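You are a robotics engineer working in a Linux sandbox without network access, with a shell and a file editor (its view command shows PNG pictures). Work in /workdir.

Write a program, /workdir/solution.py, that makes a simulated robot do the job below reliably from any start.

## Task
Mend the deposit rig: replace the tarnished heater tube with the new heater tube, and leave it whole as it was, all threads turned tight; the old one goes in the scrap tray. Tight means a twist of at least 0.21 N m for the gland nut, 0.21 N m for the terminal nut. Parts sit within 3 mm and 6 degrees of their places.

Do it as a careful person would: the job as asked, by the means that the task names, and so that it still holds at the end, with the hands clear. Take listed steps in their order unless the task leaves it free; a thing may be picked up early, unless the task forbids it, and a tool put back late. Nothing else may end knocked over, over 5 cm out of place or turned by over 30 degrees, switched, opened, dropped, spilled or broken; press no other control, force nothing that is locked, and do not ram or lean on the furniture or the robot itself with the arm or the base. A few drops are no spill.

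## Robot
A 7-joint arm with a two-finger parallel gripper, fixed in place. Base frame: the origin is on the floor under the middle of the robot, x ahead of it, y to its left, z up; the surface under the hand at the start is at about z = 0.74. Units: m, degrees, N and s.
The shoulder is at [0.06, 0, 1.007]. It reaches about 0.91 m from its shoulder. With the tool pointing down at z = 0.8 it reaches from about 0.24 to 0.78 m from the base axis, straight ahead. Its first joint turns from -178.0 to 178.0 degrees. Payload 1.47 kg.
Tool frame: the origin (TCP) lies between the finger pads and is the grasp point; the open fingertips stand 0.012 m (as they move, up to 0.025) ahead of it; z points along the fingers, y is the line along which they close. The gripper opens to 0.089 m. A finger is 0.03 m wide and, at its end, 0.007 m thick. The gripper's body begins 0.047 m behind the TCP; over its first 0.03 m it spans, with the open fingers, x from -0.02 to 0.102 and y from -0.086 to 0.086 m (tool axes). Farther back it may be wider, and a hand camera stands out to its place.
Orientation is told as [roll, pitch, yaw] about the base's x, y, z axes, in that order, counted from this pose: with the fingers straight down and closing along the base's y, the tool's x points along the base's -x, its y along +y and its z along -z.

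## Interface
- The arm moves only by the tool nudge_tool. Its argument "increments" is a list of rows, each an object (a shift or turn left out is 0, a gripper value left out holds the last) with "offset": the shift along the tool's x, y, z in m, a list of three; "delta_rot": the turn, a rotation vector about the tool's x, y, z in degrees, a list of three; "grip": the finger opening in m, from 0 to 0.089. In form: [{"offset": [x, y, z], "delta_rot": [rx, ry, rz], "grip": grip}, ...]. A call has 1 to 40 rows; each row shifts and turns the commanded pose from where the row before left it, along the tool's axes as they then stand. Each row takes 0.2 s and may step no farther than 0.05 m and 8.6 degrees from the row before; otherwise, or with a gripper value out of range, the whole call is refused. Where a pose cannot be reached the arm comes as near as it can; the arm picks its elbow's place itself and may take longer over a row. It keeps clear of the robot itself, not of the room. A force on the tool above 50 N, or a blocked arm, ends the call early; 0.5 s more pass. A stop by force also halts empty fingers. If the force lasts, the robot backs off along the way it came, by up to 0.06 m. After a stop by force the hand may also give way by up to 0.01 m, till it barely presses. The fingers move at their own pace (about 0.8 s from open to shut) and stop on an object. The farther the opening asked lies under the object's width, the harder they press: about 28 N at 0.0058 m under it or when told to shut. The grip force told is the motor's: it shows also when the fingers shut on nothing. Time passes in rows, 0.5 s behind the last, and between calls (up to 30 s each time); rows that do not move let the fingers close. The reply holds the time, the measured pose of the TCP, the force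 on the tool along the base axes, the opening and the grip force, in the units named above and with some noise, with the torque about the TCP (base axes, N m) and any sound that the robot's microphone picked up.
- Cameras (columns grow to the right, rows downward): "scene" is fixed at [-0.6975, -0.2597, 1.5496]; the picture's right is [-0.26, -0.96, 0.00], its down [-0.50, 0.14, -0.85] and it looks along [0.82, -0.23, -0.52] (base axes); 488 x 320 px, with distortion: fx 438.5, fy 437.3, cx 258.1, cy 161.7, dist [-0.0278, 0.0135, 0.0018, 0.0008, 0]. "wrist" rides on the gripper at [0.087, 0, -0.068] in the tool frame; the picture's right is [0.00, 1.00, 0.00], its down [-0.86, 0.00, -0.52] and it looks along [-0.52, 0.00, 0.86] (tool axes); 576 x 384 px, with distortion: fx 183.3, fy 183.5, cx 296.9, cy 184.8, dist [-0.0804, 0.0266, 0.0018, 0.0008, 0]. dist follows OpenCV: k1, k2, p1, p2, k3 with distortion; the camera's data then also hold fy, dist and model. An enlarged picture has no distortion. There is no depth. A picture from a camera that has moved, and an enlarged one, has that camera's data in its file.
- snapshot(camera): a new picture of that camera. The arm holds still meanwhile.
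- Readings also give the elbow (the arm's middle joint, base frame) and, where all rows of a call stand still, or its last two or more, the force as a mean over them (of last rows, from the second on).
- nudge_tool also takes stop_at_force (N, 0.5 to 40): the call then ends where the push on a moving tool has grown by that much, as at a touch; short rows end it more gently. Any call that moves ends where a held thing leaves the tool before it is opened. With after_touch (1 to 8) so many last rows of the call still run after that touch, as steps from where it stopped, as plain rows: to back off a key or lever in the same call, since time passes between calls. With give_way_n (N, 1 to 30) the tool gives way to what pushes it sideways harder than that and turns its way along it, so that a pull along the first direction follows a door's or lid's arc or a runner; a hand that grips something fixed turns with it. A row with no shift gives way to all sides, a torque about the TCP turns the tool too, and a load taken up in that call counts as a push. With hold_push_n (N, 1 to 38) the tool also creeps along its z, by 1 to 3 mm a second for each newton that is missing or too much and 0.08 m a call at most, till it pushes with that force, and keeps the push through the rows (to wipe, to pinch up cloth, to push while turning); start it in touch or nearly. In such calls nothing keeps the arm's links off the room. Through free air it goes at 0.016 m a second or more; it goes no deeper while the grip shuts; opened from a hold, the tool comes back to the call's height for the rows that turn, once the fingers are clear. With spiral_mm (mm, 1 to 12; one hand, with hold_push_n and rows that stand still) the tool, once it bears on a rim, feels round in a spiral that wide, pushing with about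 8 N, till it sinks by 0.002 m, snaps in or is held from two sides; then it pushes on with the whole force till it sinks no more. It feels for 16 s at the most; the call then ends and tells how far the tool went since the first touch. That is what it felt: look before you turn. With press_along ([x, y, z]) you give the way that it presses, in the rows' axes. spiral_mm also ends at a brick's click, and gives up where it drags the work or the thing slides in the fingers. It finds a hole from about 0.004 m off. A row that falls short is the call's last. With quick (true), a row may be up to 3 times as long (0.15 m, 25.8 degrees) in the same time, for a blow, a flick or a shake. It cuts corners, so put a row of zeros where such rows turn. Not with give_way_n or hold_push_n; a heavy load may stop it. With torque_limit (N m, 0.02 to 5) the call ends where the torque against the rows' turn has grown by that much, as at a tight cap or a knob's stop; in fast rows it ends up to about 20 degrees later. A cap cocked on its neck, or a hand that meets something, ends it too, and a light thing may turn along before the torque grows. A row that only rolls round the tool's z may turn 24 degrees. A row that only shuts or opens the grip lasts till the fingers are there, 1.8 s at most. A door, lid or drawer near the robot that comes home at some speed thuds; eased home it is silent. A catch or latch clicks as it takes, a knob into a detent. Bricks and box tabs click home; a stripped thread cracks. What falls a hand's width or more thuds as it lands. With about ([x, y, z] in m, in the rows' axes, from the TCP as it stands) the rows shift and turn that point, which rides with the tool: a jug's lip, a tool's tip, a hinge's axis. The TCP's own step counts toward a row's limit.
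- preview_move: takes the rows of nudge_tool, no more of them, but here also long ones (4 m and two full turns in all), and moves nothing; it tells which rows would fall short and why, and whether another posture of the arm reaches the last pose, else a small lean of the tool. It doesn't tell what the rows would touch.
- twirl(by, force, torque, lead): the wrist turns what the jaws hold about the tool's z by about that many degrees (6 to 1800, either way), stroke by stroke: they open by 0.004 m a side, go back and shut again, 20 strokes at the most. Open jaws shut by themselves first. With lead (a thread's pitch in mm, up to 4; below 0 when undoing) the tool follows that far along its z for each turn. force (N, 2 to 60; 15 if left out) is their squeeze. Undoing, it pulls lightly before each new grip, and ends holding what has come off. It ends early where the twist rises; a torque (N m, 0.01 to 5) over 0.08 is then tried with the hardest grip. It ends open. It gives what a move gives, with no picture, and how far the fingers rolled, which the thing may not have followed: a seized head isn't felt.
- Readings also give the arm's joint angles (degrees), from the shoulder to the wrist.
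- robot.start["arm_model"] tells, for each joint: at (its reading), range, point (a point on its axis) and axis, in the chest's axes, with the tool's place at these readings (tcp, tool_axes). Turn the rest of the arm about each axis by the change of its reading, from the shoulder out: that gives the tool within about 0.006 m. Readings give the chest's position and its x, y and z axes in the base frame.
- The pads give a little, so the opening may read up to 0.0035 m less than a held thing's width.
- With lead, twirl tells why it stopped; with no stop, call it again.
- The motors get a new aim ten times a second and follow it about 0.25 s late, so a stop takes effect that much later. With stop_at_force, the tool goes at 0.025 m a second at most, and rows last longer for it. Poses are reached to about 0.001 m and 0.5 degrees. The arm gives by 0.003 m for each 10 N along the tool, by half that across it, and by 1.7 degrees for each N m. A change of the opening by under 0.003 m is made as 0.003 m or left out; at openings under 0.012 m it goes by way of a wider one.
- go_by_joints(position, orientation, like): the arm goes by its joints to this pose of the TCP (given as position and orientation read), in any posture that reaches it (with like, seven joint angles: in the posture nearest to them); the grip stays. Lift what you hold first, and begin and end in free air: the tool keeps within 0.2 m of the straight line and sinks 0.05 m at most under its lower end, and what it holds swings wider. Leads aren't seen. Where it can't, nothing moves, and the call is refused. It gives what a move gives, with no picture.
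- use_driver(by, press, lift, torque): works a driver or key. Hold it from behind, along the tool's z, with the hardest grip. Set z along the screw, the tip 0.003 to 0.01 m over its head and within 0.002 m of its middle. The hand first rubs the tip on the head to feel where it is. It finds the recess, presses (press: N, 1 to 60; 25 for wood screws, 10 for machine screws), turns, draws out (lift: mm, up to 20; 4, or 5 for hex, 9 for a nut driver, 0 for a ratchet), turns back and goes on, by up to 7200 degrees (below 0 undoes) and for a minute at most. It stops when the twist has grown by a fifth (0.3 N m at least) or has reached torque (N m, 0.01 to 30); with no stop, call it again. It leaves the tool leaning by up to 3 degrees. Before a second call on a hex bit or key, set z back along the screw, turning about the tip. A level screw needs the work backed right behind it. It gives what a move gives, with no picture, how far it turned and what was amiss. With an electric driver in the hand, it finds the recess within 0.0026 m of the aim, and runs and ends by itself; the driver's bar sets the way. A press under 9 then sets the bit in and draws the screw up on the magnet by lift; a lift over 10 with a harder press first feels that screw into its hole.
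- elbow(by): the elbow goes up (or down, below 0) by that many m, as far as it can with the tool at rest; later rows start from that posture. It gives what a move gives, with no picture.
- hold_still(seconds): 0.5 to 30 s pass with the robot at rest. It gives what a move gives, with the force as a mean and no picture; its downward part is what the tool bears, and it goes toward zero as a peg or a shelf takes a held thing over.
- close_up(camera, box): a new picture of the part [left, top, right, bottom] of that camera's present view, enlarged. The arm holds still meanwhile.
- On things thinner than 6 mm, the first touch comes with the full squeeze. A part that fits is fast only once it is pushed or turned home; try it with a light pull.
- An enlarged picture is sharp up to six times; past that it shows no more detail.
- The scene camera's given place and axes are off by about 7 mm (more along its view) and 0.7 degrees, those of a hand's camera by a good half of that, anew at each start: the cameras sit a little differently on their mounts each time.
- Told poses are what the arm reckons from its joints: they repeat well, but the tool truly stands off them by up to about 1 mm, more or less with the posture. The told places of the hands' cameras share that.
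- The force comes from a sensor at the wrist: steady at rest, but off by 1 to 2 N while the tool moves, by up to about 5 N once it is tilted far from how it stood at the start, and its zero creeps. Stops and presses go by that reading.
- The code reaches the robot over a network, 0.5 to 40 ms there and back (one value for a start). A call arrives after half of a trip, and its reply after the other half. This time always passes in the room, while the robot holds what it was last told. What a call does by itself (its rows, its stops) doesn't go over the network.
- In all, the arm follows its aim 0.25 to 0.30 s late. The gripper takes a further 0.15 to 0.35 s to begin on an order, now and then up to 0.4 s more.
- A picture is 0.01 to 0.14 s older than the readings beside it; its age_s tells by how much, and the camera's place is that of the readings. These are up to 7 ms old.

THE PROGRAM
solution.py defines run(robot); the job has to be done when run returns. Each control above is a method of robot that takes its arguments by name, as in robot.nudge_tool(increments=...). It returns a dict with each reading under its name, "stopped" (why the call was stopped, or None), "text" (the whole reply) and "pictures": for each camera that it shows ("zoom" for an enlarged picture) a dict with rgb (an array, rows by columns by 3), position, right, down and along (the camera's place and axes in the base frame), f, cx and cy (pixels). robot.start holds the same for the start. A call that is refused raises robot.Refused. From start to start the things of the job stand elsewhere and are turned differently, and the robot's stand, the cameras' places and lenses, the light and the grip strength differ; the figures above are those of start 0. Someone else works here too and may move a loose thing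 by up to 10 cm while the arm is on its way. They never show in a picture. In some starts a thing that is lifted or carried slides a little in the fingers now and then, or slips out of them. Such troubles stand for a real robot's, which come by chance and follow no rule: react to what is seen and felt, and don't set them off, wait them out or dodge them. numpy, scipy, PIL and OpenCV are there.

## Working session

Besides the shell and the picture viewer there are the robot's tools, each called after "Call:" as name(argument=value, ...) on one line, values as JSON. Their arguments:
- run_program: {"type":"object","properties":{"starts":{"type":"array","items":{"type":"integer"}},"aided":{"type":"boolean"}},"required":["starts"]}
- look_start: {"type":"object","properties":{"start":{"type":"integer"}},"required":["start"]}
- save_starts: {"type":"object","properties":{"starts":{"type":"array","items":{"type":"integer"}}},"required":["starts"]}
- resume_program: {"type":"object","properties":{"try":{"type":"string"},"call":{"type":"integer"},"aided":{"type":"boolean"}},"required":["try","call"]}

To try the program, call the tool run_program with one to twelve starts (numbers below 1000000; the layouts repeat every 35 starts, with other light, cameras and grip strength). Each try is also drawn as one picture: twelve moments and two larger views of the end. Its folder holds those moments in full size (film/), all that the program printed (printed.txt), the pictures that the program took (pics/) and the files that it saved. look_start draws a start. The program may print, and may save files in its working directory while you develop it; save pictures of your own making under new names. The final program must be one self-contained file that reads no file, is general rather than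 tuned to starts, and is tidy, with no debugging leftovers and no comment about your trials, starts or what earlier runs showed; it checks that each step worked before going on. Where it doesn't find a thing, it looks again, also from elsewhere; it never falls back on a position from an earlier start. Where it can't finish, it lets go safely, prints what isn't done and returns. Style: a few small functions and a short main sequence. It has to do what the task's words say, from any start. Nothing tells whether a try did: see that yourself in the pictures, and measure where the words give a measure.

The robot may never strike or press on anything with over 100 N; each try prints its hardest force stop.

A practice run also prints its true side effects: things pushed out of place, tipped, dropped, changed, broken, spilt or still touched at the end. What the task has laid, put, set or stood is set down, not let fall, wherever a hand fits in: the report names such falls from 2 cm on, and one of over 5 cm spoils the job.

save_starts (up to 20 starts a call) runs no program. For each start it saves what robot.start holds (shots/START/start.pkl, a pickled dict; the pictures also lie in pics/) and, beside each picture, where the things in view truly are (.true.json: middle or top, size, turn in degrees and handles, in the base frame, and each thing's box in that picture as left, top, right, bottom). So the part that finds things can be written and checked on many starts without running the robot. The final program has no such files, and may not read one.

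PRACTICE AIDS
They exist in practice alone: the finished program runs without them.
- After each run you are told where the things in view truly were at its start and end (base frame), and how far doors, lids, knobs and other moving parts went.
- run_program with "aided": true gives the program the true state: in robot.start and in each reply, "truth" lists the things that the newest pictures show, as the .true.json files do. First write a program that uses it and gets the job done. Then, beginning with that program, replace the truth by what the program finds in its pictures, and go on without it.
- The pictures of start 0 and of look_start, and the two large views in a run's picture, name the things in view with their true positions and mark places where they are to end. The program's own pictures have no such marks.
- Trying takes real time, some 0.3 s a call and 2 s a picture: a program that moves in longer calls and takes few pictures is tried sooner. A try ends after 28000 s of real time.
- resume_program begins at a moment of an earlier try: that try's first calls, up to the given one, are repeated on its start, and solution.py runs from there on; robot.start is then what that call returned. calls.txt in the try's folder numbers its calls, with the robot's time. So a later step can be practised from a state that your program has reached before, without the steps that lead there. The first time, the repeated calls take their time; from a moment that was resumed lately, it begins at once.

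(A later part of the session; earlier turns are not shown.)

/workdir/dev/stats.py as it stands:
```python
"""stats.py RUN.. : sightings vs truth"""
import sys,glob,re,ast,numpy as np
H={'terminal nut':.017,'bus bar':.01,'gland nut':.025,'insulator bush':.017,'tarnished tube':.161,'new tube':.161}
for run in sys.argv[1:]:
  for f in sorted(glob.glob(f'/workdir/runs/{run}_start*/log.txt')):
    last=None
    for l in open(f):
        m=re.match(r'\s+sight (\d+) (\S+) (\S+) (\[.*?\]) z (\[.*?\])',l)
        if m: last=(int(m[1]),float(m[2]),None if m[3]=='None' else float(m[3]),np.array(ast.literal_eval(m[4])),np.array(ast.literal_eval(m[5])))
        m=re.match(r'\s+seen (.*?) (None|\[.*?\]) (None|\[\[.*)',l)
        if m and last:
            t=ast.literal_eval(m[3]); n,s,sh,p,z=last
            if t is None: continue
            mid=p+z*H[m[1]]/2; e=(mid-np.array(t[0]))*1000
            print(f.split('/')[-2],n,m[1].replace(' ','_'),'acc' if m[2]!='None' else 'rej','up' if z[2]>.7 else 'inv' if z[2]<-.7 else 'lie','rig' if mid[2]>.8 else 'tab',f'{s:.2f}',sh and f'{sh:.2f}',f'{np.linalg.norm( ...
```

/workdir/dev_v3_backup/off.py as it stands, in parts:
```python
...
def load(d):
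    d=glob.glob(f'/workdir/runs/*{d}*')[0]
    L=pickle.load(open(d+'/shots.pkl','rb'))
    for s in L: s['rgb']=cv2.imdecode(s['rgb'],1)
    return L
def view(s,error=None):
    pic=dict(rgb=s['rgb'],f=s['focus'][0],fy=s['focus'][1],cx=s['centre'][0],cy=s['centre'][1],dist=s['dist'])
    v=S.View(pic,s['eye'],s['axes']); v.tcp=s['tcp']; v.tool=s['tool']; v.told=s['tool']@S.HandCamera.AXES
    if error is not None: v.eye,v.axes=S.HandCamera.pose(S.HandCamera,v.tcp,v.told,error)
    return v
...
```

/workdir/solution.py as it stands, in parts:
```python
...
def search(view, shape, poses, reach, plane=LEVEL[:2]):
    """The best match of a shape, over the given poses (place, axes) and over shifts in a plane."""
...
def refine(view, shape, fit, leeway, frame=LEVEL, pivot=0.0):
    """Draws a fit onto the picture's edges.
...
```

View /workdir/pics/s.png

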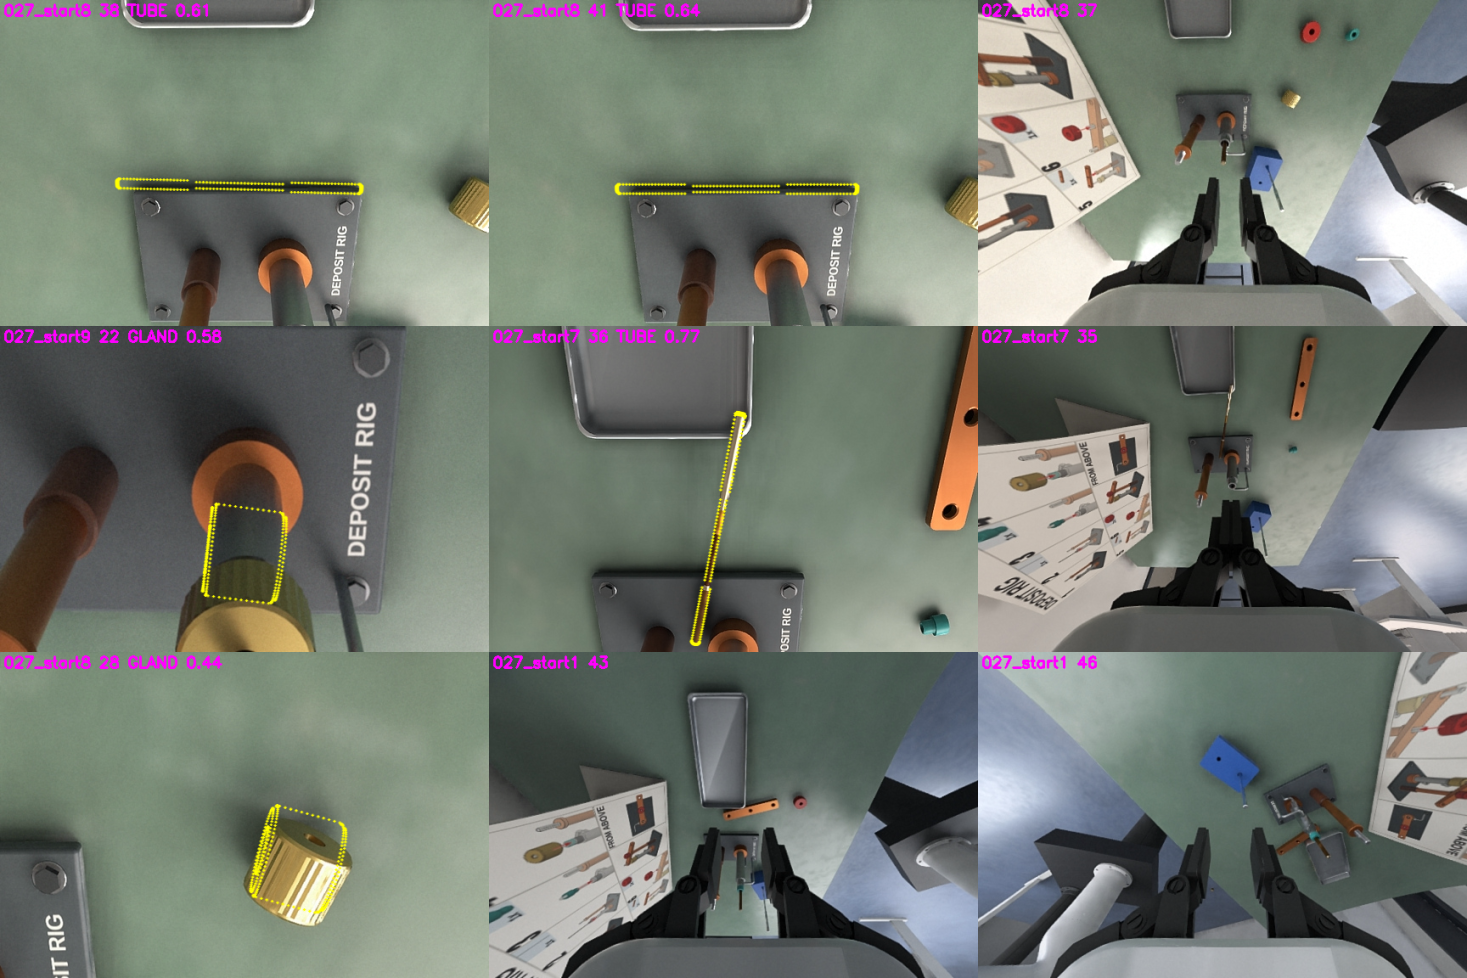

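```bash
cd /workdir && grep -m3 'blocked' runs/027_start1/log.txt | cut -c150-400; grep -m1 -n 'blocked' runs/027_start1/calls.txt | cut -c1-400; ls runs/027_start1/film; grep -n 'def load' -A6 dev/off.py
```

```text
arm was blocked (hand on something outside) the wrist leant on something, up to 56 N | hardest press of base, trunk or arm so far: 56 N | stops so far: 1

 arm was blocked (hand on something outside) the wrist leant on something, up to 56 N | hardest press of base, trunk or arm so far: 56 N | stops so far: 2
00_0s.png
01_17s.png
02_52s.png
03_71s.png
04_229s.png
05_291s.png
06_408s.png
07_521s.png
08_616s.png
09_720s.png
10_841s.png
11_949s.png
6:def load(d):
7-    d=glob.glob(f'/workdir/runs/*{d}*')[0]
8-    L=pickle.load(open(d+'/shots.pkl','rb'))
9-    for s in L: s['rgb']=cv2.imdecode(s['rgb'],1)
10-    return L
11-def view(s,error=None):
12-    pic=dict(rgb=s['rgb'],f=s['focus'][0],fy=s['focus'][1],cx=s['centre'][0],cy=s['centre'][1],dist=s['dist'])
```

View /workdir/runs/027_start1/film.png

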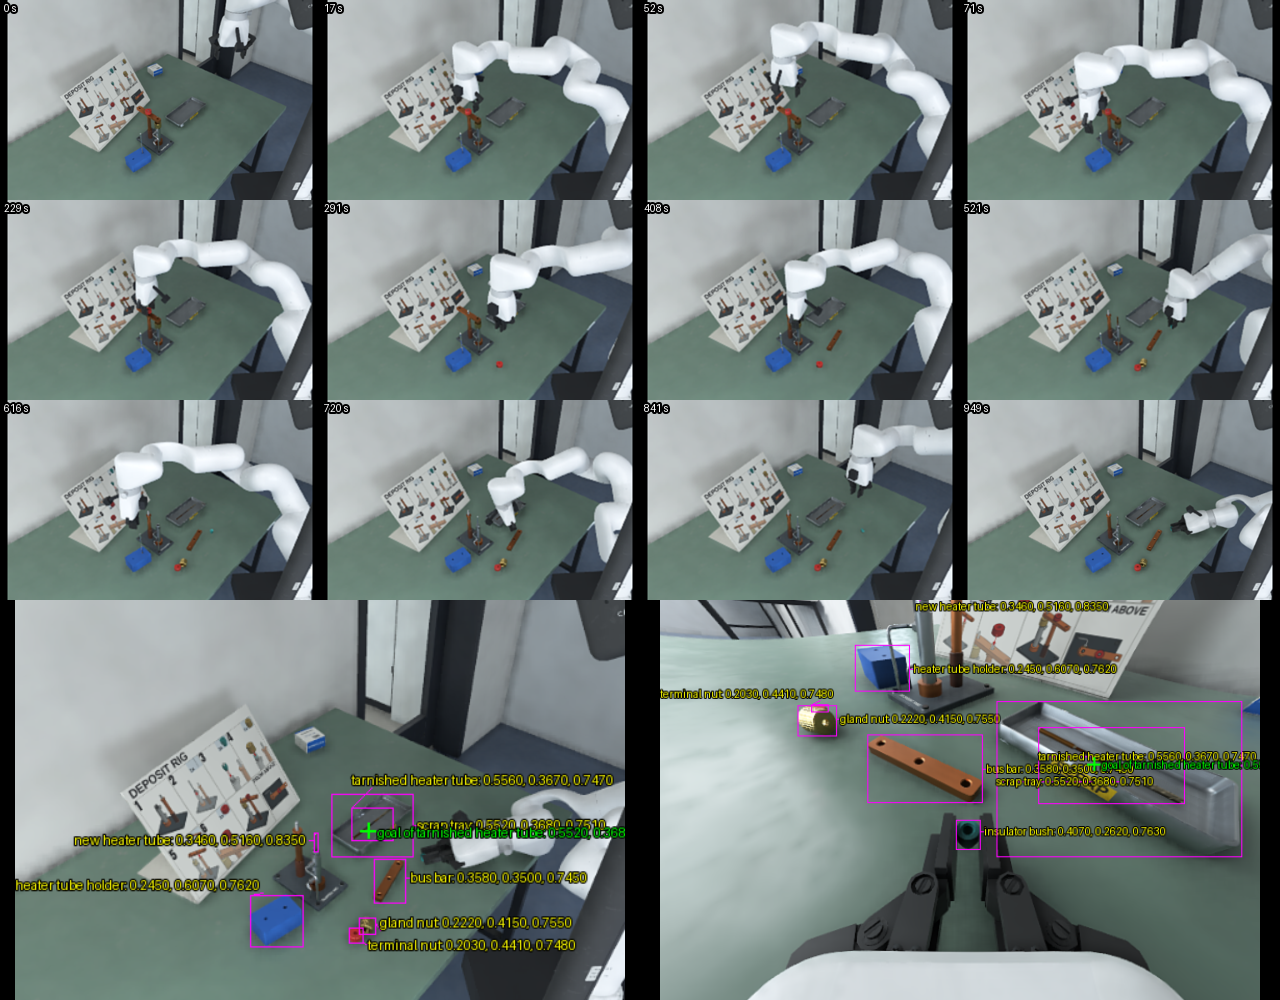

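```bash
cd /workdir && sed -i "s#d=glob.glob(f'/workdir/runs/\*{d}\*')\[0\]#d=glob.glob(f'/workdir/runs/*{d}')[0]#" dev/off.py && python dev/stats.py 026 027 > /tmp/st.txt; python - <<'E'
import collections
D=collections.defaultdict(list)
for l in open('/tmp/st.txt'):
    w=l.split(); good=float(w[8])<16 or float(w[8])>150
    D[(w[2],w[4],w[5],w[3],'near' if good else 'far')].append((float(w[6]),w[7]))
for k in sorted(D):
    v=D[k]; s=[a for a,b in v]; sh=[float(b) for a,b in v if b!='None']
    print(*k,len(v),min(s),max(s),(min(sh),max(sh)) if sh else '')
E
cat > dev/t9.py <<'E'
from off import *
import solution as S, re
for r in sorted(glob.glob('/workdir/runs/02[567]_start*')):
    L=load(r.split('/')[-1])
    prev=None
    for s in L:
        for f in s['fits']:
            if 'HOLDER' in f['shape'] and f['score']>.5: prev=f
            if 'TUBE_TOP' in f['shape'] and prev is not None and abs(f['p'][2]-.744)<.001:
                v=view(s); out=[]
                for a in (-.024,.024):
                    sock=prev['p']+prev['a']@[a,0,.004]
                    fit=S.refine(v,S.TUBE_TOP,S.search(v,S.TUBE_TOP,[(sock,S.LEVEL)],.006),(2,2,0,0,0,0))
                    out.append(round(fit.score,2))
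                print(r.split('/')[-1],s['n'],sorted(out),end=' | ')
    print()
E
cd dev && python t9.py
```

```text
bus_bar up rig acc near 15 0.69 0.74 (0.69, 0.75)
bus_bar up tab acc near 10 0.84 0.89 (0.95, 0.97)
bus_bar up tab rej far 1 0.38 0.38 (0.04, 0.04)
gland_nut inv tab acc near 2 0.69 0.69 (0.82, 0.82)
gland_nut lie tab acc far 3 0.47 0.58 (0.25, 0.39)
gland_nut lie tab acc near 6 0.51 0.76 (0.5, 0.67)
gland_nut lie tab rej far 5 0.13 0.46 (0.0, 0.05)
gland_nut lie tab rej near 14 0.18 0.55 (0.0, 0.67)
gland_nut up rig acc near 16 0.66 0.73 (0.69, 0.91)
gland_nut up rig rej near 8 0.16 0.19 (0.03, 0.07)
gland_nut up tab acc near 5 0.73 0.78 (0.77, 0.92)
insulator_bush inv tab acc far 1 0.72 0.72 (0.95, 0.95)
insulator_bush inv tab acc near 1 0.71 0.71 (0.95, 0.95)
insulator_bush lie tab acc near 13 0.66 0.71 (0.63, 0.91)
insulator_bush lie tab rej far 2 0.09 0.13 (0.0, 0.0)
insulator_bush lie tab rej near 3 0.07 0.47 (0.0, 0.05)
insulator_bush up rig acc near 13 0.66 0.69 (0.71, 0.91)
insulator_bush up rig rej far 7 0.27 0.31 (0.0, 0.0)
insulator_bush up rig rej near 13 0.27 0.3 (0.0, 0.0)
insulator_bush up tab acc near 8 0.73 0.76 (0.78, 0.88)
insulator_bush up tab rej near 1 0.34 0.34 (0.59, 0.59)
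new_tube lie tab acc near 1 0.76 0.76 
new_tube up rig acc near 25 0.61 0.77 
new_tube up rig rej far 1 0.08 0.08 
tarnished_tube lie tab acc far 2 0.61 0.64 
tarnished_tube lie tab acc near 12 0.75 0.83 
tarnished_tube lie tab rej far 3 0.39 0.58 
tarnished_tube lie tab rej near 5 0.19 0.48 
tarnished_tube up rig acc near 9 0.73 0.79 
terminal_nut lie tab acc near 2 0.71 0.73 (0.92, 0.94)
terminal_nut lie tab rej far 1 0.06 0.06 (0.0, 0.0)
terminal_nut lie tab rej near 5 0.07 0.49 (0.0, 0.16)
terminal_nut up rig acc near 15 0.73 0.8 (0.95, 0.95)
terminal_nut up rig rej near 2 0.19 0.25 (0.0, 0.0)
terminal_nut up tab acc near 7 0.77 0.8 (0.89, 0.99)
025_start35 12 [0.34, 0.63] | 
025_start36 12 [0.07, 0.71] | 
025_start37 12 [0.07, 0.7] | 
025_start38 12 [0.07, 0.7] | 
025_start39 12 [0.11, 0.62] | 
025_start40 12 [0.07, 0.71] | 
025_start41 12 [0.08, 0.68] | 
025_start42 12 [0.34, 0.67] | 
025_start43 12 [0.09, 0.69] | 
025_start44 12 [0.07, 0.72] | 
025_start45 12 [0.05, 0.71] | 
025_start46 12 [0.08, 0.72] | 
026_start0 12 [0.16, 0.68] | 026_start0 27 [0.14, 0.7] | 
026_start2 12 [0.1, 0.66] | 026_start2 27 [0.1, 0.66] | 
026_start5 12 [0.06, 0.69] | 026_start5 27 [0.06, 0.69] | 
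026_start6 12 [0.15, 0.69] | 026_start6 31 [0.14, 0.69] | 
027_start1 12 [0.07, 0.73] | 027_start1 35 [0.08, 0.74] | 027_start1 39 [0.08, 0.61] | 
027_start10 12 [0.07, 0.72] | 
027_start11 12 [0.07, 0.69] | 027_start11 38 [0.07, 0.7] | 
027_start7 13 [0.16, 0.71] | 
027_start8 12 [0.08, 0.68] | 027_start8 59 [0.1, 0.72] | 027_start8 63 [0.08, 0.08] | 
027_start9 12 [0.1, 0.7] | 
```

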